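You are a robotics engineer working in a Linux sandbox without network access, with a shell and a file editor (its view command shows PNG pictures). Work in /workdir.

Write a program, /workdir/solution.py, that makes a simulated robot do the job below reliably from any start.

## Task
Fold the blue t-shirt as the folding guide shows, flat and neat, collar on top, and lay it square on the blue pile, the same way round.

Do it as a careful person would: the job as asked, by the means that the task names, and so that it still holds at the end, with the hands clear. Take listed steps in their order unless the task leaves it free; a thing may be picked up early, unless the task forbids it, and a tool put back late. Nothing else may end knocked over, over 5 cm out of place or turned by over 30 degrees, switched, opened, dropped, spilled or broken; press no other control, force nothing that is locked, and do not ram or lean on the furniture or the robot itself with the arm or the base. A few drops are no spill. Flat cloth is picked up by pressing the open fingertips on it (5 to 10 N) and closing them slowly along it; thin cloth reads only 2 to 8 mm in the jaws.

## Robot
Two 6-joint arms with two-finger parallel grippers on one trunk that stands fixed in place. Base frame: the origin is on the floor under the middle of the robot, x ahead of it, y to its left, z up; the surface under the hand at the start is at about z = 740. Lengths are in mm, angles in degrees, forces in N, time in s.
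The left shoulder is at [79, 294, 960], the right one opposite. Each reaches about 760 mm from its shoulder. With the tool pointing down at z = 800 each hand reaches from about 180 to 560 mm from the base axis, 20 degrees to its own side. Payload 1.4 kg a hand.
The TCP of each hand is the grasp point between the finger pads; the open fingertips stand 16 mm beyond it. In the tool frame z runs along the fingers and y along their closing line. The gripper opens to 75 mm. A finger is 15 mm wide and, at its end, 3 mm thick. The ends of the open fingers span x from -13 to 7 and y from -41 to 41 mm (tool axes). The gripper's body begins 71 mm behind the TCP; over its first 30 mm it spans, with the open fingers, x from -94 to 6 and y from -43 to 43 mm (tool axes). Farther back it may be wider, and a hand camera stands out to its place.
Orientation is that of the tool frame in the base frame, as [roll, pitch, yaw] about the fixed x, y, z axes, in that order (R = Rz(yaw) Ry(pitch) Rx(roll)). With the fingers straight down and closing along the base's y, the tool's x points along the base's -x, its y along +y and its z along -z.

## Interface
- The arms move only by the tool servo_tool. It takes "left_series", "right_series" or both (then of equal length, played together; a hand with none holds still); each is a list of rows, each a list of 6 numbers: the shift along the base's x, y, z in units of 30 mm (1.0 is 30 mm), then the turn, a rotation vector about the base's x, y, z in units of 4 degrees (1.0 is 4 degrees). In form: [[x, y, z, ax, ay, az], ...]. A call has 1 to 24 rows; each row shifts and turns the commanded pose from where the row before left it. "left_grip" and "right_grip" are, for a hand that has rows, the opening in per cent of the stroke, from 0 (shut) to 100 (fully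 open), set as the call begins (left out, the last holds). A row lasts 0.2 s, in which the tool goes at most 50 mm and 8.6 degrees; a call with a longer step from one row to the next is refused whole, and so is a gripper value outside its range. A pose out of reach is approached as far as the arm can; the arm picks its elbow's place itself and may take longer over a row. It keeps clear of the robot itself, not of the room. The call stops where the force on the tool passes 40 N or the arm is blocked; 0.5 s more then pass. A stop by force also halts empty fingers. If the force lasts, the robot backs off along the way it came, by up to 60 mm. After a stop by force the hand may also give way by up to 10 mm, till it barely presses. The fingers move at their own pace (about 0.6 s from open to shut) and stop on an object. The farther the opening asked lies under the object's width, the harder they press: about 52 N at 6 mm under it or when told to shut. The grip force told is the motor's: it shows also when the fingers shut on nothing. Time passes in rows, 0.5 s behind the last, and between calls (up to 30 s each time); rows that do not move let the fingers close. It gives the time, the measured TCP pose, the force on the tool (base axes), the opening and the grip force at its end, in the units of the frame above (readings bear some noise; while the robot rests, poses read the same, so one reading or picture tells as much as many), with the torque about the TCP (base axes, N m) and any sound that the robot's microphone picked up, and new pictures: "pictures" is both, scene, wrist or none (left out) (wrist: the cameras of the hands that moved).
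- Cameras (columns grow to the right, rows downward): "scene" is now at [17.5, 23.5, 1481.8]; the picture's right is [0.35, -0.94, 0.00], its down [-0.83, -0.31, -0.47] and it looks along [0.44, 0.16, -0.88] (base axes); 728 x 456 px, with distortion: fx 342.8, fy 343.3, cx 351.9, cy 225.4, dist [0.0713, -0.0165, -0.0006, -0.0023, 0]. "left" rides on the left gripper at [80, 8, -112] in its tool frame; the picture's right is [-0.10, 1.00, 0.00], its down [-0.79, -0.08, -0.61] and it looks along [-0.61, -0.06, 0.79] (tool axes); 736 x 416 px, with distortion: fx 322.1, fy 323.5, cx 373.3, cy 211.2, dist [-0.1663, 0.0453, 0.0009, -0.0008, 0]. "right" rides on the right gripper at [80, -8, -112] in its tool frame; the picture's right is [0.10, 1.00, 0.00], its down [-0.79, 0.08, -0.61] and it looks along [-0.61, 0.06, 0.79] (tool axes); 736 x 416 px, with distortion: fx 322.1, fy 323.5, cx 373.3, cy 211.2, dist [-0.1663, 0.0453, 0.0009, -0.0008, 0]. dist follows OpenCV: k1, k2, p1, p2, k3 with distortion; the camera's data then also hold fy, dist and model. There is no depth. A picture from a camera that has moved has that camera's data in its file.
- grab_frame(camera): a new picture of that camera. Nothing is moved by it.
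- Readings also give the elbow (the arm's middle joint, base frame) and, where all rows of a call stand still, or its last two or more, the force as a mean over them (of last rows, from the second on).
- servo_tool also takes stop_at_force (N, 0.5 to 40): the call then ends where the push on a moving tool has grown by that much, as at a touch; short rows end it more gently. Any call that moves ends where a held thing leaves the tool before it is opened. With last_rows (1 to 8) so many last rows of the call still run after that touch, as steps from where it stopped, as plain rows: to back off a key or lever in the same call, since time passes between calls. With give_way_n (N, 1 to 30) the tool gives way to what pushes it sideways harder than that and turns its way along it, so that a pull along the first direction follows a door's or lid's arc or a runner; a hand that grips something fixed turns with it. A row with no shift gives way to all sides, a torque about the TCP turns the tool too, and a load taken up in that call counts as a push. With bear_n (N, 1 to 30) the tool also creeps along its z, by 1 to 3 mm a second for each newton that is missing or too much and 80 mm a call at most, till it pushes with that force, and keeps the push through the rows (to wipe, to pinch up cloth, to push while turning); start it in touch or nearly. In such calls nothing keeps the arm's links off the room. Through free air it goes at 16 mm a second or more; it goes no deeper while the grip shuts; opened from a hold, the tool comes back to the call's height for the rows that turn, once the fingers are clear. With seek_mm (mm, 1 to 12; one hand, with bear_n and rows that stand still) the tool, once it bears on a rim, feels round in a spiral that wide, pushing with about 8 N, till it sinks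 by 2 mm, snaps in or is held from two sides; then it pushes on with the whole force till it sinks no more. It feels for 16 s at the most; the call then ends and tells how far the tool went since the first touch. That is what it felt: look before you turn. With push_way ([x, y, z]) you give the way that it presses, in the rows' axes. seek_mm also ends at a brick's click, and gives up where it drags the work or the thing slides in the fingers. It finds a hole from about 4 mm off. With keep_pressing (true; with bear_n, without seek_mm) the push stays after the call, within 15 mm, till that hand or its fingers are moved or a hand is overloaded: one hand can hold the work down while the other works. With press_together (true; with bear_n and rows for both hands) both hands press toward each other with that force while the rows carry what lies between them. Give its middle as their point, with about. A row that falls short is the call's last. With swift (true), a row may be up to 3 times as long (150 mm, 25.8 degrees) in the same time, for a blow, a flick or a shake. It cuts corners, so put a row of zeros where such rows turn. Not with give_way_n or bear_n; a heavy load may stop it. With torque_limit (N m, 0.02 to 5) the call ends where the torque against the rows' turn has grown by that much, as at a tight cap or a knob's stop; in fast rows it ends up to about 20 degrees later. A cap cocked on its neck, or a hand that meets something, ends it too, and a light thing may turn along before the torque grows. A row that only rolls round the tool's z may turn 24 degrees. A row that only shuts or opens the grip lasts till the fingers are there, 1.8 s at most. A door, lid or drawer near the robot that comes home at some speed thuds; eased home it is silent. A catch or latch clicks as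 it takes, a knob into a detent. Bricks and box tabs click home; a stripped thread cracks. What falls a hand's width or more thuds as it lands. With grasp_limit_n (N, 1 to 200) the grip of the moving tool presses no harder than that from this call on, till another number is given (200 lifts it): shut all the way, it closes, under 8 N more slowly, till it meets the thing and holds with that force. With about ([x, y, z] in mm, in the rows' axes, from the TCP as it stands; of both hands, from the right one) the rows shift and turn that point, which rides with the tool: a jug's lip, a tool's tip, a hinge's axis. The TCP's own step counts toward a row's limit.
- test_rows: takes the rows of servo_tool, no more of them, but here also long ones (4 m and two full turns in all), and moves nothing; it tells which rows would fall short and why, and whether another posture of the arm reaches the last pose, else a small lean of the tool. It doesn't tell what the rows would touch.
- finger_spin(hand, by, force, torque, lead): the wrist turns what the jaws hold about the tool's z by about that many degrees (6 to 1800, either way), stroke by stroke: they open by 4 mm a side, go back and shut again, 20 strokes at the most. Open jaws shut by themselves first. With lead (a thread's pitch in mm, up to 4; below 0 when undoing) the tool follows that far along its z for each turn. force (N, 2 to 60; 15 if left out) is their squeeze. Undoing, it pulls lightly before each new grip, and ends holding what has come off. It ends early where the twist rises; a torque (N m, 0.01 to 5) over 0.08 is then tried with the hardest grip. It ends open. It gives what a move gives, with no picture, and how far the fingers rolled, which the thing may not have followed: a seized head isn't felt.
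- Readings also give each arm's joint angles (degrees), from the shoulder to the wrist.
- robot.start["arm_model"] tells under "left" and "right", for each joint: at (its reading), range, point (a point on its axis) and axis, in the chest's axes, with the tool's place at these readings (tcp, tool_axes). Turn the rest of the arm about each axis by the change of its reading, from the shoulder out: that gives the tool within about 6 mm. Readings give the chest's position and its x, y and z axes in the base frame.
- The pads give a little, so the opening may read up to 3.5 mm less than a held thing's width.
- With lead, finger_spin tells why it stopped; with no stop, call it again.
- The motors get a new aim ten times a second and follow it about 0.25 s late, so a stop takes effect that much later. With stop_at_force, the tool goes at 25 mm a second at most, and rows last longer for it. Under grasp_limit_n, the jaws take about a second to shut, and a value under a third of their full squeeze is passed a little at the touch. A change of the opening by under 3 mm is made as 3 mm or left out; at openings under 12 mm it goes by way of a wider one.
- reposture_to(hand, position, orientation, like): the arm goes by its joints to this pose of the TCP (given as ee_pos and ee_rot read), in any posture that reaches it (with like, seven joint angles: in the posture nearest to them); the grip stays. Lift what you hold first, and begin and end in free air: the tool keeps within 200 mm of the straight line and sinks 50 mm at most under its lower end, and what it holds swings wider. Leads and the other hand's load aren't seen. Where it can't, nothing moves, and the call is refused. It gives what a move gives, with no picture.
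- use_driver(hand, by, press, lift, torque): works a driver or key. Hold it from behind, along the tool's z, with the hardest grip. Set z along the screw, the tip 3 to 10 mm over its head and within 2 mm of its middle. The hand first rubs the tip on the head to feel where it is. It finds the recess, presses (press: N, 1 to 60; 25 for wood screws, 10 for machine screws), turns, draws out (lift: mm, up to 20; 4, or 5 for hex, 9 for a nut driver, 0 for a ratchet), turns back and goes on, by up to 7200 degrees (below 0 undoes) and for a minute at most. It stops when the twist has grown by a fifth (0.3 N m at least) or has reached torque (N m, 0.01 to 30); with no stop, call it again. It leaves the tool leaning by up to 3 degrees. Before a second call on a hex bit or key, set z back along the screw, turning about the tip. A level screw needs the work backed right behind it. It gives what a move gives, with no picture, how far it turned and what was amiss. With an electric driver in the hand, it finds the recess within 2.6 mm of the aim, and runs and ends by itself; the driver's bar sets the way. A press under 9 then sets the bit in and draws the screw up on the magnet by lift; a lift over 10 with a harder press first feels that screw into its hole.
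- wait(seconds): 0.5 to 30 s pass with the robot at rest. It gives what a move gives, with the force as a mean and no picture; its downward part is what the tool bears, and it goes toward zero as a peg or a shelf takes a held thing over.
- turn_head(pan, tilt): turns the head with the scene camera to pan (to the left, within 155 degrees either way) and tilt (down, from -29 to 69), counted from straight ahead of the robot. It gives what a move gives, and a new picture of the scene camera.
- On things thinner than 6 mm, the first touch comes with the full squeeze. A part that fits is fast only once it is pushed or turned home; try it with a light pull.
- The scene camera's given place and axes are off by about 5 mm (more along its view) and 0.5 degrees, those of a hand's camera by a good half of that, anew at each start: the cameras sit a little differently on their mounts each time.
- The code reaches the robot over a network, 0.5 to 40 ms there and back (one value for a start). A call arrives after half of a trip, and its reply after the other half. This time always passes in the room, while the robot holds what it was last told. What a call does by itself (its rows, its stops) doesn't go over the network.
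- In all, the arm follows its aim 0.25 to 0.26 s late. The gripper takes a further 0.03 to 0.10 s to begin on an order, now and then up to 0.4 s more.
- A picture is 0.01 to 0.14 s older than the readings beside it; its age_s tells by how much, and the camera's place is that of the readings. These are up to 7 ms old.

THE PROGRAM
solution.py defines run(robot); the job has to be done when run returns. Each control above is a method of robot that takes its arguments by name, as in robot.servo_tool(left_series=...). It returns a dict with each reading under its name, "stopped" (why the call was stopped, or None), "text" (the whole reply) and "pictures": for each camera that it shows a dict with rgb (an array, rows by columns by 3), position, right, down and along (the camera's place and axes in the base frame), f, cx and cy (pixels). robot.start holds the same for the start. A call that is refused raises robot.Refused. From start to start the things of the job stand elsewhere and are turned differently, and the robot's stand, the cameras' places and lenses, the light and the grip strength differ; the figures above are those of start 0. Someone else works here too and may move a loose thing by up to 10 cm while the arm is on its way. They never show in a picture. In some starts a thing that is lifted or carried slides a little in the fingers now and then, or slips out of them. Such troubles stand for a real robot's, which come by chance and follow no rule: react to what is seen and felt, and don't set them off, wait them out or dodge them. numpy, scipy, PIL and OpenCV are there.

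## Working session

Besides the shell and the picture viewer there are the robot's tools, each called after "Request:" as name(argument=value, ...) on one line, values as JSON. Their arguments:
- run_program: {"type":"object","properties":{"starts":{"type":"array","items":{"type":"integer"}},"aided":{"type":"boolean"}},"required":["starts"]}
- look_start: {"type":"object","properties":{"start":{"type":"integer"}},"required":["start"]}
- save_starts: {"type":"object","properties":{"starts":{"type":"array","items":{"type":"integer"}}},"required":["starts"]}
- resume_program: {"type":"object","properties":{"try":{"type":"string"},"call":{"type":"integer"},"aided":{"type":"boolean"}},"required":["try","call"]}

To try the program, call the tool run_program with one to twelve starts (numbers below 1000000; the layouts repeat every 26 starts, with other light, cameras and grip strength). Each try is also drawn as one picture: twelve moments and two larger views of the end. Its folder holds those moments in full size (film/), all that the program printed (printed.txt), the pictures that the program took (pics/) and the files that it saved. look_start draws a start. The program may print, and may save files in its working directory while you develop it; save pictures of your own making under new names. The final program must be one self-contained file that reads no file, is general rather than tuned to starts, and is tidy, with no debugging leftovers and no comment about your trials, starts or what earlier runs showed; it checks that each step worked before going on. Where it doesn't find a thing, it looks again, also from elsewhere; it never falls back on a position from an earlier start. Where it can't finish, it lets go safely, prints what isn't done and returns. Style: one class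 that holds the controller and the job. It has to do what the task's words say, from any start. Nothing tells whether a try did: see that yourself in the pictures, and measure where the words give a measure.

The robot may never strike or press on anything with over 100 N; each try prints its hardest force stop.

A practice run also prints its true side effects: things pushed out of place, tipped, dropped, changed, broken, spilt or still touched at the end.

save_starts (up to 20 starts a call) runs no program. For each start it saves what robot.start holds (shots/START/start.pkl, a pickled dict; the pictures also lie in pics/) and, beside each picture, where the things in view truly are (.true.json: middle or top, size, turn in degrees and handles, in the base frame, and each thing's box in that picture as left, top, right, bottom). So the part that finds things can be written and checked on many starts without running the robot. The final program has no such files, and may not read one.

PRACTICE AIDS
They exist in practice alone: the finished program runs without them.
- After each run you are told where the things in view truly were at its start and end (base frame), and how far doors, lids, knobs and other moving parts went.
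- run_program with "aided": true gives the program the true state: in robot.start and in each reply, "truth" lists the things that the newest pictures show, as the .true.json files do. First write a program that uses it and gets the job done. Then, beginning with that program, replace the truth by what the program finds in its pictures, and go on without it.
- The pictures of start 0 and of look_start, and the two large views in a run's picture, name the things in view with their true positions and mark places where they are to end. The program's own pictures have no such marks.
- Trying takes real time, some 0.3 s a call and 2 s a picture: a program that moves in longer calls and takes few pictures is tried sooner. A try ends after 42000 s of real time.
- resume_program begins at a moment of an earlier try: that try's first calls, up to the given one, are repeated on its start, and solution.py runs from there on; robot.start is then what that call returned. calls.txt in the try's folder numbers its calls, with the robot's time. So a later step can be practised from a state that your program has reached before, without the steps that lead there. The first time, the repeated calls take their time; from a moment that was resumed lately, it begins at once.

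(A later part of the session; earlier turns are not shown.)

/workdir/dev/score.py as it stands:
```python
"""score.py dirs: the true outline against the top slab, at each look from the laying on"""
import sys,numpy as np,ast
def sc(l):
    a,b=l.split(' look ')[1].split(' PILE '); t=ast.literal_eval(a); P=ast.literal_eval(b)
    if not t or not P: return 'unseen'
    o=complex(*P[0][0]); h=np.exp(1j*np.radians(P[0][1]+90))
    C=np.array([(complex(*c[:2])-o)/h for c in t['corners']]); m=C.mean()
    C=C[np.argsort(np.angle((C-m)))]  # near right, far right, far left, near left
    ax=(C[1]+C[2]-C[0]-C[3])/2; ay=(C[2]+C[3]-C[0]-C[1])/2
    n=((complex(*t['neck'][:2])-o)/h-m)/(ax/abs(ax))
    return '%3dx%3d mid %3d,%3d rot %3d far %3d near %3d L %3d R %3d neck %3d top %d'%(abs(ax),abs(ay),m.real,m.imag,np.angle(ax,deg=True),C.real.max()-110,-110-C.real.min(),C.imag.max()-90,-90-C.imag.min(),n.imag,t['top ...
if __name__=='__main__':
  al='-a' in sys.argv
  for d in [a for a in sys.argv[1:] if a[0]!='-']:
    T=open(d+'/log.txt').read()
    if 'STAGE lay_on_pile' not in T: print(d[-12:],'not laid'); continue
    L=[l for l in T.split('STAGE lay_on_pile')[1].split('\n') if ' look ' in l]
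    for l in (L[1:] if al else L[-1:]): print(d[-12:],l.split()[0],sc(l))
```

```bash
cd /workdir/dev; sed -n 260,500p acts.py; cat devtail.py; cat all.sh; cat p5.py
```

```text
            pitch = self.pitch_for(hand, edge - normal * (grip[0] - grip[1] / 2), -side * across, -grip[2] * normal,
                                   (25 if abs(left - right) > 134 else 30, 30, 34, 38, 42))
            if pitch is None:
                return None
            grips[hand] = edge, normal, -side * across, pitch
        places = self.pinch(grips, *grip)
        if places is None or not self.holds(HANDS, least):
            return self.let_go(HANDS)
        return (places['left'] + places['right']) / 2, abs(places['left'] - places['right']) / 2

    def abreast(self, half, way):
        """Poses of the hands side by side. Each step of the way is (middle, heading, height, forward lean) and may
        add by how much the left hand leads (forward + i up) and the right one lags."""
        def place(hand, side, middle, heading, height, lean, lead=0j):
            return self.easy(hand, middle + side * (lead.real + 1j * half) * heading, height + side * lead.imag,
                             -1j * side * heading, (lean - 30j * side) * heading)

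        return {hand: [place(hand, side, *step) for step in way] for hand, side in SIDE.items()}

    def carry(self, half, way, speed=150):
        if not self.move(self.abreast(half, way), speed=speed):
            raise Failed('the hands were stopped while carrying the shirt')

    def fold_hem(self):
        lift, drop = 200, 34
        for grip in ((28, 36, 2, 7), (30, 40, -2, 7), (32, 44, 7, 7), (38, 32, 0, 7)):
            self.make_room([385], 30, 7)
            held = self.take_end(*[self.on_shirt(side, 1j * max(self.halves[side][0].imag - 24, 54)) for side in (1, -1)], -1, grip, 0.9)
            if held:
                break
            self.see_shirt()
        else:
            raise Failed('the hem cannot be taken')
        (middle, half), heading = held, self.shirt[1]
        top = middle + (240 - middle.real) * heading
        self.carry(half, [(middle, heading, 70, 10), (top, heading, lift, 20)])
        self.look()
        cloth = into((top, heading), self.scene.grid[cv2.morphologyEx(self.scene.bare, cv2.MORPH_OPEN, disc(2)) > 0])
        origin = np.percentile(cloth.real[(abs(cloth.imag) < 130) & (cloth.real < 425)], 99.9) - 442
        fold, end = origin + 215, origin + HEM_END - grip[0]
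        first, last = complex(-fold, lift), complex(end - fold, drop)
        spokes = [(first * (last / first) ** share, 20 - 40 * share) for share in np.arange(1, 9) / 8]
        self.carry(half, [(top + (fold + spoke.real) * heading, heading, spoke.imag, lean) for spoke, lean in spokes])
        self.stay(HANDS, 1, opening=24)
        self.carry(half, [(top + (end + 20) * heading, heading, drop, -20)])
        self.park()
        self.see_packet(heading)
        if abs(self.packet.size - PACKET) > 55:
            raise Failed('the hem did not come to lie at the collar')

    # ---- turn over, on the pile ----

    def turn_round(self):
        """Turns the folded shirt on the table, under the left hand's spread fingertips, till its fold lies far."""
        goal = max(332, self.table_edge() + 90) + 125j, turn(172)
        for slack in (1, 1, 1.2, 1.5):
            middle, heading = self.packet.frame
            angle = (np.angle(goal[1] / heading, deg=True) + 120) % 360 - 120
            if abs(angle) < 14 * slack and abs(middle - goal[0]) < 28 * slack:
                return
            shift, arm = goal[0] - middle, middle - SHOULDER['left']
            shift += unit(shift) * min(14, 0.3 * abs(shift))
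            pitch, back = [np.interp(abs(arm), [465, 500, 570], values) for values in ([0, 15, 32], [105, 55, 35])]
            angle = min(1.1 * angle + 3 * np.sign(angle), back + 108 + np.angle((arm + shift) / arm, deg=True))
            first = unit(arm) * turn(-min(angle / 2, back))

            def poses(height, shares):
                return [pose(middle + shift * share, height, way, pitch * max(0, 1 - 2 * share) * way)
                        for share in shares for way in [first * turn(angle * share)]]

            above = self.swing('left', self.aim['left'], self.easy('left', middle, 80, first, pitch * first))
            if self.move({'left': above + poses(20, [0])}, opening=75) and self.touch(['left']):
                self.press({'left': poses(parts(*self.aim['left'])[1], np.arange(1, 13) / 12)}, 6)
            self.park(['left'])
            self.see_packet(goal[1])
        raise Failed('the folded shirt cannot be turned round')

    def plan_push(self, goal):
        """The right hand's poses for the one push on a side of the pile that brings it nearest to a goal, and where
        the pile gets to. Between the spread fingers it goes the way that it faces, so it is steered like a cart."""
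        def beside(frame, gap, height):
            tip, outward = out_of(frame, contact + gap * normal), normal * frame[1]
            if normal == -1:
                return pose(tip, height, -outward, -38 * outward)
            arm = tip - SHOULDER['right']
            lean = np.interp(abs(arm) + 0.4 * height, [450, 600], [0, 34]) * unit(arm) - 12 * outward
            return pose(tip, height + 0.65 * abs((lean / outward).imag), outward, lean)

        sides = [1j, -1, -1j] + [1] * (self.pile_height == PILE_HEIGHT)     # never over the laid shirt
        normals, bends, swerves, lengths, shares = np.meshgrid(
            sides, np.r_[np.linspace(-0.2, 0.2, 9), -0.5, -0.35, 0.35, 0.5], np.linspace(-0.27, 0.27, 7),
            np.arange(15, 400, 8), np.linspace(0, 1, 7), indexing='ij')
        headings = self.pile[1] * turn(lengths * shares * (bends + swerves * (1 - shares)))
        origins = self.pile[0] - normals * lengths / 6 * (headings.cumsum(-1) - (headings + self.pile[1]) / 2)
        misses = (np.hypot(abs(origins - goal[0]), 160 * abs(headings - goal[1])) + 25 * abs(bends) + 15 * abs(swerves))[..., -1]
        pushes = [kind + (misses[kind].argmin(),) for kind in np.ndindex(misses.shape[:3])]
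        for push in sorted(pushes, key=lambda push: misses[push]):
            normal, aside, frames = normals[push][0], 112 * bends[push][0], list(zip(origins[push], headings[push]))
            contact = normal * complex(abs(110 * normal.real + 88 * normal.imag), aside)
            path = ([beside(frames[0], 38, height) for height in (120, 8)] + [beside(frame, 0, 12) for frame in frames]
                    + [beside(frames[-1], 28, height) for height in (12, 130)])
            nearest = min((position + rotation @ corner)[0] for position, rotation in path for corner in (CAMERA, WRIST))
            if nearest > 232 and self.solve('right', path) is not None:
                return path, frames[-1]
        raise Failed('the pile is out of reach')

    def pile_near(self, goal, slack):
        return abs(self.pile[0] - goal[0]) < slack and abs(np.angle(self.pile[1] / goal[1], deg=True)) < slack / 2

    def shift_pile(self, goal, arrived):
        """Pushes the pile along the table toward a goal till it has arrived, within a slack that grows."""
        for slack in np.linspace(22, 38, 6):
            if arrived(slack):
                return
            path, end = self.plan_push(goal)
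            self.correct('right', -self.offset['right'])
            if self.move({'right': self.swing('right', self.aim['right'], path[0]) + path[1:2]}, opening=75) and self.touch(['right']):
                self.correct('right', [0, 0, parts(*self.measured('right'))[1] - 38 * abs(path[1][1][2, 1])])
                if self.move({'right': path[1:]}, speed=110):
                    self.pile = end
            self.park(['right'])
            self.look()
        raise Failed('the pile cannot be pushed to its place')

    def take_fold(self):
        """Pinches the folded shirt at both ends of its fold and tries the grips with a small lift."""
        for grip in ((32, 44, 13, 6), (34, 46, 9, 6), (36, 48, 12, 6), (36, 46, 4, 6)):
            self.see_packet(self.packet.frame[1])
            frame, cloth = self.packet.frame, self.packet.cloth
            end = np.percentile(cloth.real, 1) - 2
            band = cloth.imag[abs(cloth.real - end - 20) < 4]
            held = self.take_end(*out_of(frame, end + 1j * np.array([band.min() + 22, band.max() - 22])), 1, grip, 3)
            if held:
                middle, half = held
                self.carry(half, [(middle, -frame[1], 30, 0)])
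                if self.holds(HANDS, 2.5):
                    return middle, half + 6, cloth.real.max() - end
                self.carry(half, [(middle, -frame[1], 12, 0)])
                self.let_go(HANDS)
        raise Failed('the folded shirt cannot be taken')

    def laying(self, length, end, aside=0, lead=0):
        """The way on which the hanging shirt's collar is drawn onto the pile's far end and the rest is laid down."""
        lean = np.interp(self.pile[0].real, [295, 345], [5, 22])
        steps = ((145, length + 25, 0), (145, length - 55, 0), (85, length - 70, 0.2), (20, length - 118, 0.4),
                 (-42, 56, 0.8), (end, 24, 1))
        return [(out_of(self.pile, complex(out, 5 + aside * (1 - 0.75 * share))), self.pile[1], PILE_HEIGHT + height,
                 share * lean, lead * 1j ** (1 + share)) for out, height, share in steps]

    def pile_in_reach(self, slack):
        """Whether both hands reach over the pile, and it leaves them room at the folded shirt."""
        try:
            self.abreast(82, self.laying(PACKET.real, -105))
        except Failed:
            return False
        return (abs(out_of(self.pile, 145 + 74j) - SHOULDER['left']) < 660 + 1.2 * slack
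                and self.packet.frame[0].imag - out_of(self.pile, ring(FOLDED, FOLDED)).imag.max() > 200)

    def collar_miss(self):
        """By how much the collar's end of the shirt that is being laid lies beyond and to the left of its place, and
        by how many degrees it is turned."""
        edge = into(self.pile, self.view(self.robot.grab_frame(camera='scene')['pictures']['scene'], PILE_HEIGHT + 5).edge)
        collar = edge.real[(abs(edge.imag) < 60) & (abs(edge.real - 120) < 60)]
        if len(collar) == 0:
            return 12, 0, 0
        sides = edge.imag[(abs(edge.imag) < 170) & (abs(edge.real - 82) < 7)]       # the outer of shirt and pile
        model = along(ring(COLLAR, COLLAR) - COLLAR[-1], 3)
        necks, angles = np.meshgrid(np.arange(80, 140, 2)[:, None] + 1j * np.arange(-44, 45, 2), np.arange(-14, 15))
        gaps = cKDTree(xy(edge)).query(xy(out_of((necks[..., None], turn(angles[..., None])), model[model.real > -0.5])),
                                       distance_upper_bound=8)[0].clip(0, 8).mean(-1)
        return (np.median(collar) - 94, sides.max() + sides.min() if len(sides) and np.ptp(sides) > 140 else 0,
                angles.flat[gaps.argmin()] if gaps.min() < 4.5 else 0)

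    def lay_on_pile(self):
        """Lifts the shirt by its fold, so that it turns over, and lays it on the pile face up."""
        middle, half, length = self.take_fold()
        heading, aside, lead = -self.packet.frame[1], 0, 0
        self.carry(half, [(middle + out * heading, heading, height, 0)
                          for out, height in ((-20, 110), (-30, 180), (-30, PILE_HEIGHT + length + 25))])
        self.probe(half, length)
        for allowed in (1, 1.3, np.inf):            # one grip may be deeper than the other, which skews the shirt
            way = self.laying(length, -72, aside, lead)
            self.carry(half, way)
            beyond, left, angle = self.collar_miss()
            if max(abs(left) / 13, abs(angle) / 7) < allowed:
                break
            self.carry(half, way[-2::-1])
            aside, lead = aside - 0.7 * (left - angle), lead - 0.9 * angle - 0.1 * left
        self.carry(half, self.laying(length, -72 - np.clip(1.2 * beyond, 4, 24), aside, lead)[-1:], 60)
        self.stay(HANDS, 1, opening=32)
        self.move({hand: [self.shifted(hand, -10 * self.pile[1], 14)] for hand in HANDS}, speed=90)
        self.park()
        under, self.pile_height = self.pile, PILE_HEIGHT + 22
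        seen = self.look()
        self.pile, self.uppermost = under, (into(under, self.pile[0]), self.pile[1] / under[1])
        if not seen or abs(self.uppermost[0] - PRINT_LEAD) > 25 or abs(np.angle(self.uppermost[1], deg=True)) > 12:
            raise Failed('the shirt did not come to lie square on the pile')

    def put_pile_back(self):
        if self.home:
            self.shift_pile(self.home, lambda slack: self.pile_near(self.home, slack))

    def work(self):
        self.park()
        self.state = self.robot.turn_head(pan=-8, tilt=62)
        self.see_shirt()
        self.free_collar()
        self.draw_near()
        self.make_room([375 + 115j, 375 - 115j], 50, 0)
        self.fold_side(1)
        self.fold_side(-1)
        self.fold_hem()
        self.turn_round()
        self.home = self.pile
        x = np.clip(self.pile[0].real - 50, 320, 400)
        self.shift_pile((x - 200j, turn((x - 400) / 15)), self.pile_in_reach)
        self.lay_on_pile()
        self.put_pile_back()

    def give_up(self):
        """Sets down what the hands hold, takes them away and puts the pile back."""
        for hand in HANDS:
            self.aim[hand] = self.measured(hand)
        held = [hand for hand in HANDS if self.state[hand + '_gripper_width'] < 20]
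        if held:
            self.move({hand: [self.shifted(hand, rise=min(0, 110 - parts(*self.aim[hand])[1]))] for hand in held}, speed=100)
            self.stay(held, 1, opening=30)
        self.park()
        self.put_pile_back()

    def run(self):
        for step, undone in ((self.work, 'The job is not finished:'), (self.give_up, 'Tidying up is not finished:')):
            try:
                return step()
            except (Failed, self.robot.Refused) as trouble:
                print(undone, trouble)


import os, sys, time, pickle
ARM={'left': {'at': [30.26, 14.54, 0.0, 94.37, 71.42, 90.22, 29.86], 'range': [[-148.0, 173.0], [-88.0, 118.0], [0.0, 0.0], [2.0, 175.0], [-88.0, 88.0], [2.0, 178.0], [-118.0, 118.0]], 'point': [[60.0, 300.0, -40.9], [77.3, 289.9, 0.0], [77.3, 289.9, 0.0], [134.5, 256.5, 255.5], [351.5, 129.9, 232.9], [385.3, 110.2, 158.7], [351.0, 130.3, 123.6]], 'axis': [[0.0, 0.0, -1.0], [0.504, 0.8637, 0.0], [0.0, 0.0, 0.0], [0.504, 0.8637, 0.0], [0.504, 0.8637, 0.0], [0.8637, -0.504, -0.0057], [0.003, -0.0062, 1.0]], 'slides': [False, False, False, False, False, False, False], 'tcp': [306.6, 131.5, -7.2], 'tool_axes': [[-1.0, 0.0071, 0.003], [0.0071, 1.0, 0.0062], [-0.003, 0.0062, -1.0]]}, 'right': {'at': [16.27, 13.65, 0.0, 95.47, 70.62, 89.68, 15.95], 'range': [[-148.0, 173.0], [-88.0, 118.0], [0.0, 0.0], [2.0, 175.0], [-88.0, 88.0], [2.0, 178.0], [-118.0, 118.0]], 'point': [[60.0, -300.0, -40.9], [79.2, -294.4, 0.0], [79.2, -294.4, 0.0], [139.0, -276.9, 256.5], [380.1, -206.5, 233.0], [418.3, -195.4, 159.2], [380.5, -206.2, 123.7]], 'axis': [[0.0, 0.0, 1.0], [-0.2802, 0.9599, 0.0], [0.0, 0.0, 0.0], [-0.2802, 0.9599, 0.0], [-0.2802, 0.9599, 0.0], [-0.9599, -0.2802, -0.0046], [0.0029, 0.0066, -1.0]], 'slides': [False, False, False, False, False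, False, False], 'tcp': [336.9, -205.6, -7.4], 'tool_axes': [[-1.0, -0.0056, -0.0029], [-0.0057, 1.0, 0.0066], [0.0029, 0.0066, -1.0]]}}
class Dev(ShirtFolder):
    shots={'take_fold.carry':'wrist'}
    def __init__(s,robot):
        robot.start.setdefault('arm_model',ARM); robot.start.setdefault('chest position',[0,0,960])
        super().__init__(robot); s.T0=time.time(); s.f=open('log.txt','w'); s.n=0
        s.start=int(os.getcwd().split('start')[-1].split('_')[0]) if 'start' in os.getcwd() else -1; s.v=s.start//26; s.k=int(os.path.basename(os.getcwd())[:3]) if os.path.basename(os.getcwd())[:3].isdigit() else 0
        class P:
            Refused=robot.Refused
            def __getattr__(_,name):
                def call(**a):
                    r=getattr(robot,name)(**a); s.n+=1
                    if name=='grab_frame' and r.get('truth'):
                        T=r['truth']; t=[x for x in T if x['name']=='blue t-shirt']
                        s.note(s.n,'look',{k:v for k,v in (t[0] if t else {}).items() if k in('centre','top_z','corners','own_corners','neck')},'PILE',[(x['centre'][:2],x['yaw']) for x in T if x['name'].startswith('folded')])
                    return r
                return call
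        s.robot=P()
        for name in ('draw_near','fold_corner','fold_sleeve','fold_hem','turn_round','shift_pile','lay_on_pile'):
            def wrap(*a,name=name,f=getattr(s,name)):
                s.note('STAGE',name,'call',s.n,'real %.0f'%(time.time()-s.T0))
                pickle.dump({k:getattr(s,k) for k in ('offset','aim','shirt','packet','pile','home','pile_height','halves','uppermost')},open('state_%03d.pkl'%s.n,'wb'))
                return f(*a)
            setattr(s,name,wrap)
    def note(s,*a): print(*a,file=s.f,flush=True)
    def profile(s,side):
        r=s.rim(side); return [int(r.imag[abs(r.real-u)<3].max(initial=0)) for u in (10,50,100,150,200,250,300,350,400)]
    def fr(s,f): return '%d,%d %.0fdeg'%(f[0].real,f[0].imag,np.angle(f[1],deg=True)) if f else None
    def look(s,*a): r=super().look(*a); s.note('pile',s.fr(s.pile),r); return r
    def find_shirt(s):
        r=super().find_shirt(); s.note('shirt',s.fr(s.shirt),round(r,2),s.shirt and (s.profile(1),s.profile(-1))); return r
    def see_packet(s,h): super().see_packet(h); s.note('packet',s.fr(s.packet.frame),np.round(s.packet.size))
    def collar_miss(s): r=super().collar_miss(); s.note('pile',s.fr(s.pile),'MISS',np.round(r)); return r
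    def probe(s,half,length):
        for a,l in s.probes:
            way=s.laying(length,-72,a,l); s.carry(half,way); s.note('PROBE',a,l); s.collar_miss(); s.carry(half,way[-2::-1])
    probes=()
    def put_pile_back(s):
        if s.side_view and s.pile_height>PILE_HEIGHT:
            s.side_view=False; h=-1j*s.pile[1]; g=s.easy('left',out_of(s.pile,160j),52,h,45*h)
            s.move({'left':s.swing('left',s.aim['left'],g)},opening=75,pictures='wrist'); s.park(['left'])
        super().put_pile_back()
    side_view=True
    def plan_push(s,g): r=super().plan_push(g); s.note('plan',s.fr(r[1]),'goal',s.fr(g)); return r
    def locate(s,h,*a):
        r=super().locate(h,*a); s.note('locate',h,r[0],round(r[1],2),'offset',s.offset[h].round(1)); return r
    def move(s,paths,**k):
        tag=sys._getframe(1).f_code.co_name
        if tag in('stay','press','carry'): tag=sys._getframe(2).f_code.co_name+'.'+tag
        if tag in s.shots: k['pictures']=s.shots[tag]
        ok=super().move(paths,**k); r=s.state
        for h in paths:
            p,R=s.measured(h)
            s.note(s.n,tag,h[0],'t',r['time_s'],p.round(1),'off',(p-paths[h][-1][0]).round(1),'F',r[h+'_ft_force'],'cop',s.cop(h),'w',r[h+'_gripper_width'],(r['stopped'] or '')[:110],r.get('sound') or '')
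        for l in r['text'].split('\n'):
            if 'short' in l: s.note('   !',l)
        return ok
    def cop(s,h):
        p,R=s.measured(h); F=np.array(s.state[h+'_ft_force']); T=1000*np.array(s.state[h+'_wrist_torque'])-np.cross(16*R[:,2],F)
        return round(float((R.T@T)[0]/(R.T@F)[2])) if F[2]>4 else '-'
def inspect(b):
    Q=b.pile
    for back in (10,40,70):
        g=pose(out_of(Q,-back+0j),215,Q[1],(back-50)/2*Q[1])
        if b.solve('right',[g]) is not None: break
    b.move({'right':b.swing('right',b.aim['right'],g)},opening=75,pictures='wrist')
def restore(b,f):
    d=pickle.load(open('/workdir/runs/'+f,'rb'))
    for k,v in d.items(): setattr(b,k,v)
    b.n=int(f[-7:-4])
cd /workdir; set -- runs/$1_*; python dev/rep.py /tmp/a.png $1 $2 $3 $4; [ -n "$5" ] && python dev/rep.py /tmp/b.png $5 $6 $7 $8; [ -n "$9" ] && python dev/rep.py /tmp/c.png $9 ${10} ${11} ${12}
for d in "$@"; do echo ${d##*start} $(grep -E "MISS|UPPERMOST|PROBE" $d/log.txt | sed 's/pile .*MISS//; s/\.//g'); done; python dev/score.py "$@"; grep -E "stopped|short|thud" $(for d in "$@"; do echo $d/log.txt; done) | cut -c14-250
def run(robot):
    b=Dev(robot); b.probes=[(),((20,0),),(),((0,10),),((-20,0),),((0,-10),)][b.start%6]; b.run(); b.note('UPPERMOST',np.round(b.uppermost[0]),round(np.angle(b.uppermost[1],deg=True)))
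    if b.pile_height>PILE_HEIGHT: inspect(b)
```

View /tmp/a.png

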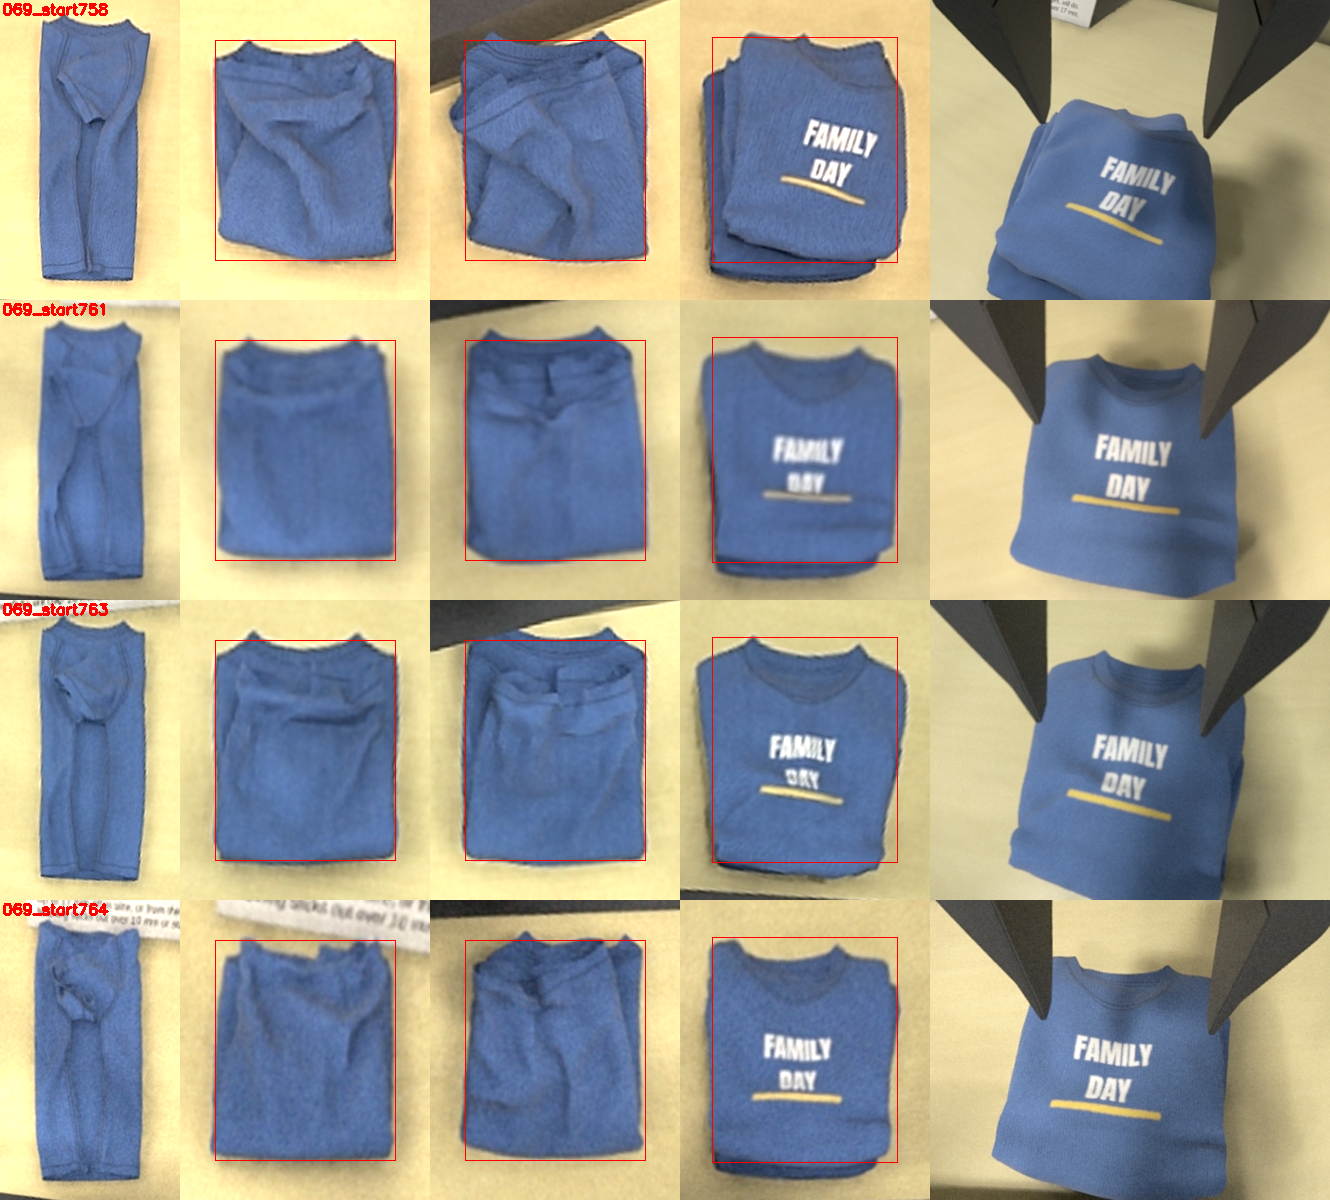

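```bash
cd /workdir; ls runs | tail -14; for s in 767 769; do echo == $s; grep -n -A60 "STAGE fold_hem" runs/069_start$s/log.txt | grep -E "locate|shirt |slide|STAGE|stopp|press" | cut -c1-200 | head -30; done
```

```text
068_start737
068_start738
069_start758
069_start761
069_start763
069_start764
069_start766
069_start767
069_start769
069_start770
069_start774
069_start775
069_start777
069_start778
== 767
110:STAGE fold_hem call 73 real 709
113-locate left (21-24j) 0.46 offset [-21.    2.   -1.2]
114-locate right (1-9j) 0.97 offset [-26.    9.   -1.9]
123-shirt 237,-29 3deg 0.8 ([77, 82, 87, 88, 91, 91, 90, 88, 85], [83, 84, 85, 88, 90, 88, 85, 84, 82])
126-locate left (20-24j) 0.47 offset [-21.    2.   -1.2]
127-locate right (3-7j) 0.97 offset [-26.    9.   -1.9]
136-shirt 237,-29 3deg 0.8 ([77, 82, 87, 88, 91, 91, 90, 88, 85], [83, 84, 85, 88, 90, 88, 87, 84, 82])
139-locate left (21-24j) 0.48 offset [-21.    2.   -1.2]
140-locate right (-0-9j) 0.98 offset [-26.    9.   -1.9]
149-shirt 237,-29 3deg 0.8 ([77, 82, 87, 88, 91, 91, 90, 88, 85], [83, 84, 85, 87, 90, 88, 87, 84, 82])
152-locate left (20-24j) 0.48 offset [-21.    2.   -1.2]
153-locate right (-0-7j) 0.98 offset [-26.    9.   -1.9]
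162-shirt 237,-29 3deg 0.8 ([77, 82, 87, 88, 91, 91, 90, 88, 85], [83, 84, 85, 88, 90, 88, 85, 84, 82])
== 769
112:STAGE fold_hem call 75 real 824
115-locate left (1-24j) 0.65 offset [ 7.   5.  -3.1]
116-locate right (-8-2j) 0.96 offset [10.  -1.  -1.3]
125-shirt 235,-22 15deg 0.78 ([72, 77, 82, 85, 86, 88, 89, 91, 91], [84, 87, 88, 86, 86, 85, 84, 85, 88])
128-locate left (-1-24j) 0.65 offset [ 7.   5.  -3.1]
129-locate right (-8-4j) 0.96 offset [10.  -1.  -1.3]
138-shirt 234,-22 15deg 0.78 ([72, 77, 83, 85, 86, 88, 89, 91, 91], [84, 87, 89, 87, 86, 85, 84, 84, 89])
141-locate left (3-24j) 0.61 offset [ 7.   5.  -3.1]
142-locate right (-10-4j) 0.98 offset [10.  -1.  -1.3]
151-shirt 235,-22 15deg 0.78 ([72, 77, 82, 85, 86, 88, 89, 91, 91], [84, 87, 89, 87, 85, 84, 84, 84, 88])
154-locate left (-1-24j) 0.64 offset [ 7.   5.  -3.1]
155-locate right (-11-0j) 0.94 offset [10.  -1.  -1.3]
164-shirt 234,-22 15deg 0.78 ([72, 77, 82, 85, 86, 88, 89, 91, 91], [84, 87, 89, 87, 85, 85, 84, 84, 89])
```

```bash
cd /workdir; cat > dev/off.py <<'E'
import re,sys,glob,numpy as np
rows={}
for d in sorted(glob.glob('/workdir/runs/0[56][0-9]_*')):
    try: L=open(d+'/log.txt').read().split('\n')
    except: continue
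    st=None; seen=set(); k=0
    for l in L:
        if l.startswith('STAGE'): st=l.split()[1]; k+=1
        m=re.match(r'locate (\w+) (\S+) (\S+) offset \[(.*)\]',l)
        if m and (k,m[1]) not in seen:
            seen.add((k,m[1])); o=[float(x) for x in m[4].split()]
            rows.setdefault((st,m[1]),[]).append((complex(m[2]),complex(o[0],o[1]),float(m[3]),d[-12:]))
for k,v in rows.items():
    s=np.array([x[0] for x in v]); o=np.array([x[1] for x in v]); t=s+o
    f=lambda z:'%5.1f±%4.1f[%d,%d] %5.1f±%4.1f[%d,%d]'%(z.real.mean(),z.real.std(),z.real.min(),z.real.max(),z.imag.mean(),z.imag.std(),z.imag.min(),z.imag.max())
    print(k,len(v),'shift',f(s),'| total',f(t),'| low match',sum(x[2]<0.75 for x in v))
E
python dev/off.py
```

```text
('fold_corner', 'left') 62 shift  -2.6± 5.0[-12,6]  -1.7± 7.2[-17,14] | total  -2.6± 5.0[-12,6]  -1.7± 7.2[-17,14] | low match 0
('fold_sleeve', 'left') 62 shift   4.2± 4.6[-8,13]   0.0± 4.7[-13,10] | total   1.6± 7.6[-21,16]  -1.7± 6.6[-15,15] | low match 0
('fold_corner', 'right') 62 shift  -0.0± 5.5[-19,10]   2.1± 6.8[-9,21] | total  -0.0± 5.5[-19,10]   2.1± 6.8[-9,21] | low match 0
('fold_sleeve', 'right') 60 shift   3.7± 4.0[-7,13]  -2.8± 4.5[-13,5] | total   3.8± 8.0[-27,18]  -0.8± 6.3[-13,21] | low match 0
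('fold_hem', 'left') 49 shift  -4.7± 7.6[-19,21] -10.3±11.5[-24,16] | total  -2.6± 7.5[-16,14] -11.2±12.5[-35,12] | low match 2
('fold_hem', 'right') 49 shift  -9.6± 6.9[-24,4]   2.9± 7.7[-9,21] | total  -4.8± 7.0[-25,11]   1.0± 9.5[-16,23] | low match 0
('lay_on_pile', 'left') 43 shift  -3.1± 8.2[-24,14]   2.3± 9.0[-22,21] | total  -5.7± 6.8[-20,7]  -4.7± 7.2[-19,15] | low match 0
('lay_on_pile', 'right') 43 shift  -4.7± 5.6[-16,6]   5.6± 7.8[-8,24] | total  -4.9± 6.1[-16,8]   5.5± 7.9[-8,24] | low match 1
(None, 'left') 1 shift   0.0± 0.0[0,0]   9.0± 0.0[9,9] | total   1.0± 0.0[1,1]  -5.0± 0.0[-5,-5] | low match 0
(None, 'right') 1 shift  -3.0± 0.0[-3,-3]   3.0± 0.0[3,3] | total  -3.0± 0.0[-3,-3]   3.0± 0.0[3,3] | low match 0
```

View /tmp/b.png

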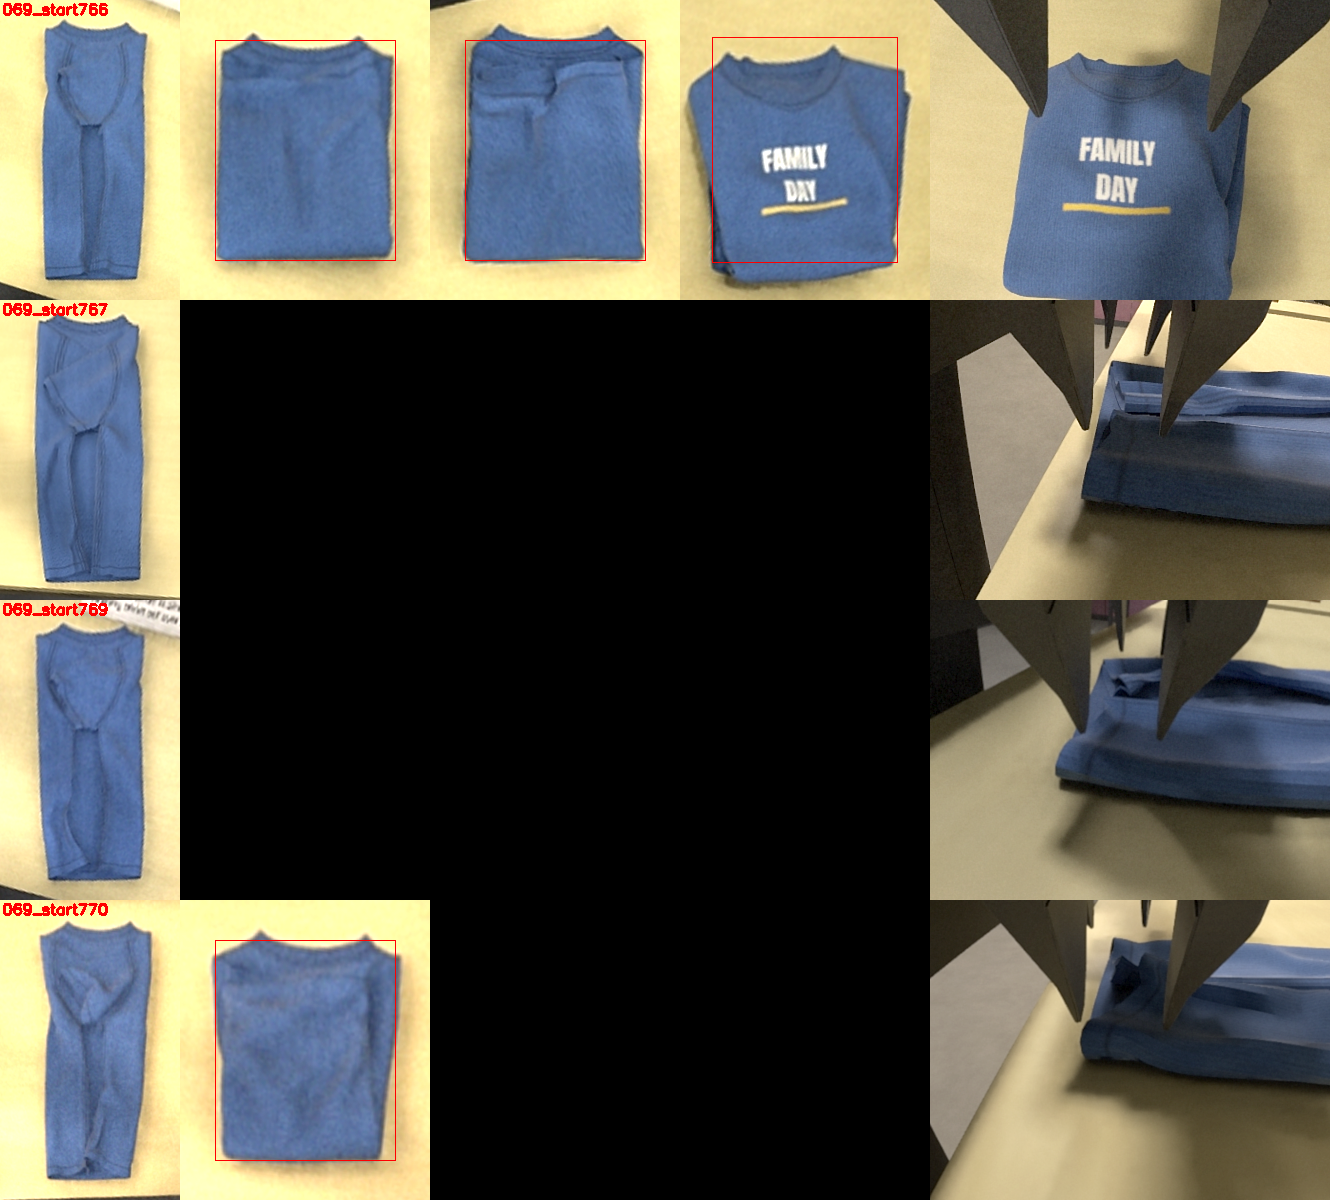

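View /tmp/c.png

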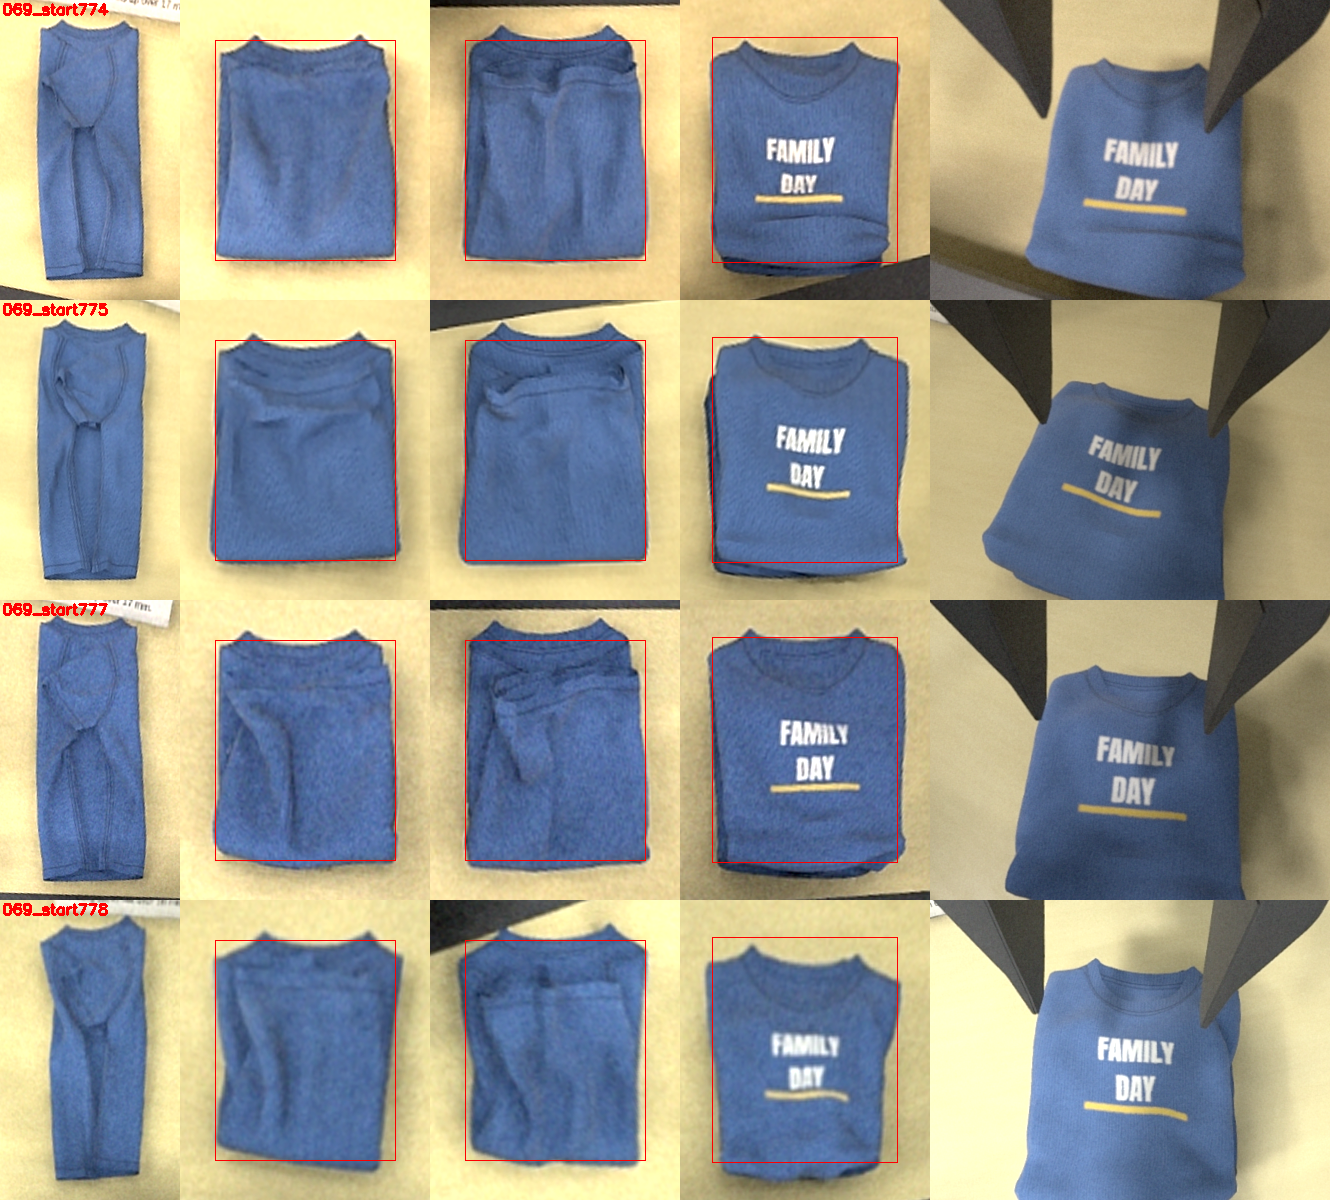

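```bash
cd /workdir; cat > dev/off2.py <<'E'
import re,sys,glob,numpy as np
for d in sorted(glob.glob('/workdir/runs/06[0-9]_*')):
    try: L=open(d+'/log.txt').read().split('\n')
    except: continue
    st=None; out={'left':[],'right':[]}
    for l in L:
        if l.startswith('STAGE'): st=l.split()[1]
        m=re.match(r'locate (\w+) (\S+) (\S+) offset \[(.*)\]',l)
        if m and st==sys.argv[1]:
            o=[float(x) for x in m[4].split()]; t=complex(m[2])+complex(o[0],o[1])
            out[m[1]].append('%4d,%4d z%4d m%.2f'%(t.real,t.imag,o[2],float(m[3])))
    if out['left']: print(d[-12:],' L',' >'.join(out['left'][:2]),'   R',' >'.join(out['right'][:2]))
E
python dev/off2.py fold_hem; grep -A32 "STAGE fold_hem" runs/069_start758/log.txt | cut -c1-170
```

```text
061_start702  L   -8, -22 z   1 m0.79 >  -8, -18 z   4 m0.92    R  -10,   6 z   1 m0.85 > -12,   6 z   2 m0.98
061_start703  L    5, -11 z  -1 m0.92 >   4,  -3 z   4 m0.95    R    2,  -1 z  -3 m0.95 >   1,   0 z  -3 m0.96
061_start704  L   -9, -13 z   0 m0.91 >  -9,  -8 z   4 m0.93    R   -3,  -4 z  -2 m0.97 >  -3,  -5 z  -2 m0.98
061_start705  L    6,  -4 z  -1 m0.95 >   5,  -4 z  -1 m0.95    R    5,   2 z   2 m0.99 >   4,   2 z   4 m1.00
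061_start708  L   -1, -29 z  -4 m0.91 >  -1, -20 z   3 m0.94    R   -1,  -4 z  -1 m0.97 >  -2,  -3 z   0 m0.98
061_start711  L   -4, -25 z   0 m0.94 >  -4, -21 z   5 m0.98    R   -3,   3 z   0 m0.84 >  -7,   2 z   3 m0.96
061_start712  L  -10,  -9 z  -3 m0.97 > -11,  -8 z   2 m1.00    R   -3, -13 z  -2 m0.97 >  -4, -12 z  -3 m0.98
061_start713  L   -4,  -5 z  -3 m0.92 >  -4,  -4 z  -2 m0.93    R   -9,  13 z   0 m0.91 > -10,  14 z   7 m0.98
061_start716  L   -2,   4 z  -4 m0.95 >  -2,   2 z  -6 m0.96    R  -11,  15 z   0 m0.94 > -11,  17 z   6 m0.96
061_start719  L    4, -17 z   0 m0.85 >   1, -14 z   6 m0.97    R    1,  -4 z   0 m0.96 >   0,  -3 z   2 m0.96
061_start724  L   -3,  -1 z  -1 m0.97 >  -3,   0 z   0 m0.97    R    0,  15 z   0 m0.93 >   0,  14 z   2 m0.97
061_start727  L  -12, -32 z   0 m0.88 > -14, -21 z   9 m0.93    R  -18, -11 z  -2 m0.92 > -19, -10 z  -1 m0.96
063_start733  L  -14, -30 z   0 m0.88 > -13, -21 z   6 m0.92    R   -9,  -5 z  -1 m0.93 >  -9,  -5 z  -1 m0.92
063_start734  L    9, -21 z  -4 m0.87 >   9, -15 z   2 m0.95    R    3,  11 z  -1 m0.95 >   3,   9 z   2 m0.96
063_start736  L    2,  -9 z  -5 m0.92 >   0, -10 z  -5 m0.95    R  -10,  -3 z   0 m0.93 >  -7,   4 z   0 m0.91
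063_start737  L   -6,  -7 z   0 m0.94 >  -5,  -4 z   4 m0.95    R  -12,  23 z   0 m0.82 > -17,  23 z   3 m0.99
063_start738  L   -4, -17 z  -3 m0.92 >  -5, -18 z  -3 m0.93    R   -7,  -9 z  -3 m0.98 > -11,  -7 z  -3 m0.99
063_start739  L    4,  -9 z  -3 m0.93 >   5,  -7 z  -2 m0.94    R  -11,   2 z   0 m0.91 > -14,   2 z   7 m1.00
063_start742  L    3,   8 z  -4 m0.95 >   2,   5 z  -6 m0.96    R   -7,  22 z   0 m0.85 > -11,  22 z   7 m0.99
063_start745  L   -6, -13 z   0 m0.88 >  -5,  -9 z   0 m0.90    R   -6,  11 z   0 m0.91 >  -6,  10 z   0 m0.94
063_start746  L   -6,  -7 z  -3 m0.94 >  -7, -11 z  -6 m0.94    R   -5, -11 z  -1 m0.98 >  -6, -11 z  -1 m0.99
063_start747  L  -15, -16 z   1 m0.96 > -16, -17 z   1 m0.95    R  -14,  -6 z  -3 m0.97 > -17,  -7 z  -3 m0.97
063_start750  L   -4, -10 z  -2 m0.94 >  -4,  -8 z   0 m0.95    R   -3,   9 z   0 m0.95 >  -3,   9 z   3 m0.97
063_start753  L   -9, -35 z   0 m0.78 >  -8, -39 z   0 m0.93    R   -6, -11 z  -2 m0.92 >  -5, -11 z  -2 m0.94
069_start758  L   -7, -27 z   0 m0.82 >  -9, -19 z  10 m0.95    R   -8,  -8 z  -2 m0.99 >  -9,  -8 z  -6 m1.00
069_start761  L    2,  -9 z  -3 m0.92 >   2,  -6 z   0 m0.92    R    3,   0 z  -2 m0.95 >   3,  -1 z   0 m0.97
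069_start763  L  -15,  -9 z   1 m0.92 > -15,  -6 z   4 m0.94    R  -11,  15 z  -1 m0.89 > -13,  13 z   3 m0.96
069_start764  L  -13, -14 z  -3 m0.93 > -16,  -9 z   2 m0.98    R   -5,   0 z  -2 m0.98 >  -5,   0 z  -2 m0.98
069_start766  L   11,  12 z  -6 m0.88 >  12,  10 z -10 m0.93    R    0,  -7 z   0 m0.94 >  -2,  -4 z  -1 m0.97
069_start767  L    0, -22 z  -1 m0.46 >  -1, -22 z  -1 m0.47    R  -25,   0 z  -1 m0.97 > -23,   2 z  -1 m0.97
069_start769  L    8, -19 z  -3 m0.65 >   6, -19 z  -3 m0.65    R    2,  -3 z  -1 m0.96 >   2,  -5 z  -1 m0.96
069_start770  L    0,   9 z  -4 m0.91 >  -1,   8 z  -4 m0.91    R    1,  14 z   0 m0.83 > -14,  22 z   0 m0.89
069_start774  L    8, -16 z  -2 m0.93 >   8, -15 z  -1 m0.94    R   11,  -6 z   5 m0.95 >   9,  -1 z   3 m0.96
069_start775  L   -6, -18 z  -3 m0.91 >  -6, -12 z   2 m0.96    R   -9, -16 z   0 m0.94 > -11, -16 z  -3 m0.98
069_start777  L   -7, -19 z  -1 m0.90 >  -7, -17 z   0 m0.89    R   -4, -10 z  -4 m0.90 > -12, -10 z  -4 m0.91
069_start778  L   -6,   9 z  -4 m0.96 >  -7,   5 z  -6 m0.95    R   -6,  19 z  -3 m0.86 > -10,  17 z   3 m0.99
STAGE fold_hem call 72 real 778
73 pinch l t 93.1 [293.3 123.6 782.4] off [ 2.9  0.3 -1.8] F [-0.8, -0.2, 1.3] cop - w 35.6  
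73 pinch r t 93.1 [299.1  -7.4 786.2] off [ 1.9 -0.7  1.9] F [-0.5, 0.8, 2.1] cop - w 36.0  
locate left (-15-24j) 0.82 offset [ 8.  -3.   0.7]
locate right (2-5j) 0.99 offset [-10.   -3.   -2.2]
74 pinch l t 94.0 [291.5 123.5 770.8] off [ 2.6  0.4 -3.2] F [0.1, 1.4, 3.0] cop - w 35.6  
74 pinch r t 94.0 [296.8  -5.7 769.1] off [ 0.5  0.6 -1.2] F [-1.0, 0.8, 2.4] cop - w 36.0  
75 touch l t 94.8 [291.6 123.3 769.7] off [ 2.7  0.2 -2. ] F [-1.7, 2.9, 9.3] cop 12 w 35.6  
75 touch r t 94.8 [296.9  -6.5 766.6] off [ 0.6 -0.2 -1.2] F [0.4, -1.0, 1.0] cop - w 36.0  
76 touch r t 95.5 [295.9  -6.  762.8] off [-0.4  0.3 -2. ] F [-0.5, 0.1, 0.7] cop - w 36.0  
77 touch r t 96.2 [296.2  -5.8 758.9] off [-0.1  0.5 -2.9] F [0.0, 0.0, 1.2] cop - w 36.0  
78 touch r t 96.9 [296.9  -4.5 757.2] off [ 0.6  1.8 -1.6] F [-0.8, -0.8, 3.6] cop - w 36.0  
79 touch r t 97.6 [297.7  -3.6 756. ] off [ 1.4  2.7 -0.7] F [-2.6, -4.0, 11.1] cop -8 w 36.0  
locate left (-2+8j) 0.95 offset [ -7.  -27.   10.1]
locate right (-1-0j) 1.0 offset [-8.  -8.  -6.4]
80 pinch l t 98.8 [288.3 125.4 763. ] off [-0.6  2.3 -3. ] F [-0.7, -0.2, 1.4] cop - w 35.6  
80 pinch r t 98.8 [296.8  -3.7 761.3] off [ 0.5  2.6 -1. ] F [-0.9, -2.6, 5.2] cop -11 w 36.0  
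81 touch l t 99.5 [288.3 125.3 759.7] off [-0.6  2.2 -3.5] F [-1.8, 1.8, 8.0] cop 14 w 35.6  
82 pinch.press l t 100.9 [304.4 123.  758.9] off [-2.5 -1.  -4.4] F [-2.1, 2.5, 10.1] cop 1 w 4.0  
82 pinch.press r t 100.9 [316.7   3.3 759.6] off [ 2.4  8.6 -1.4] F [-3.1, -2.8, 11.9] cop -4 w 3.0  
83 fold_hem.carry l t 103.0 [229.  122.2 956.9] off [-2.5  0.   4. ] F [0.6, -0.8, -1.0] cop - w 3.6  
83 fold_hem.carry r t 103.0 [238.3  -4.3 950.4] off [ 0.   2.1 -2.6] F [1.4, 0.2, -2.0] cop - w 3.0  
84 look {'centre': [350.0, 52.0, 798.0], 'corners': [[218.0, -24.0, 937.0], [511.0, -38.0, 744.0], [524.0, 134.0, 745.0], [234.0, 123.0, 943.0]], 'top_z': 959.0, 'own_cor
pile 461,-343 26deg True
85 fold_hem.carry l t 106.8 [476.2 136.2 789.5] off [1.7 1.2 2.6] F [-4.6, 0.7, 0.9] cop - w 3.6  
85 fold_hem.carry r t 106.8 [481.7   7.  786.6] off [ 1.4  1.3 -0.3] F [-6.0, -2.4, 1.8] cop - w 2.6  
86 fold_hem.stay l t 108.0 [474.6 136.2 788.5] off [0.1 1.2 1.6] F [1.4, -0.5, -0.2] cop - w 23.4  
86 fold_hem.stay r t 108.0 [480.    5.  783.9] off [-0.3 -0.7 -3. ] F [3.1, 0.5, 0.5] cop - w 23.8  
87 fold_hem.carry l t 108.7 [495.1 137.5 789.8] off [0.6 1.4 2.9] F [-5.5, 1.0, 0.3] cop - w 23.4  
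87 fold_hem.carry r t 108.7 [497.7   4.2 782.7] off [-1.5 -1.8 -4.1] F [-2.9, -1.1, -0.3] cop - w 23.8  
88 park l t 113.2 [259.5 469.7 950.4] off [-0.5 -0.3  0.4] F [1.7, 1.4, 1.1] cop - w 23.4  
88 park r t 113.2 [ 200.7 -599.3  945. ] off [ 0.7  0.7 -5. ] F [0.0, -0.4, -1.4] cop - w 23.8  
89 look {'centre': [413.0, 51.0, 755.0], 'corners': [[320.0, -29.0, 755.0], [511.0, -39.0, 746.0], [524.0, 134.0, 745.0], [339.0, 136.0, 754.0]], 'top_z': 795.0, 'own_cor
```

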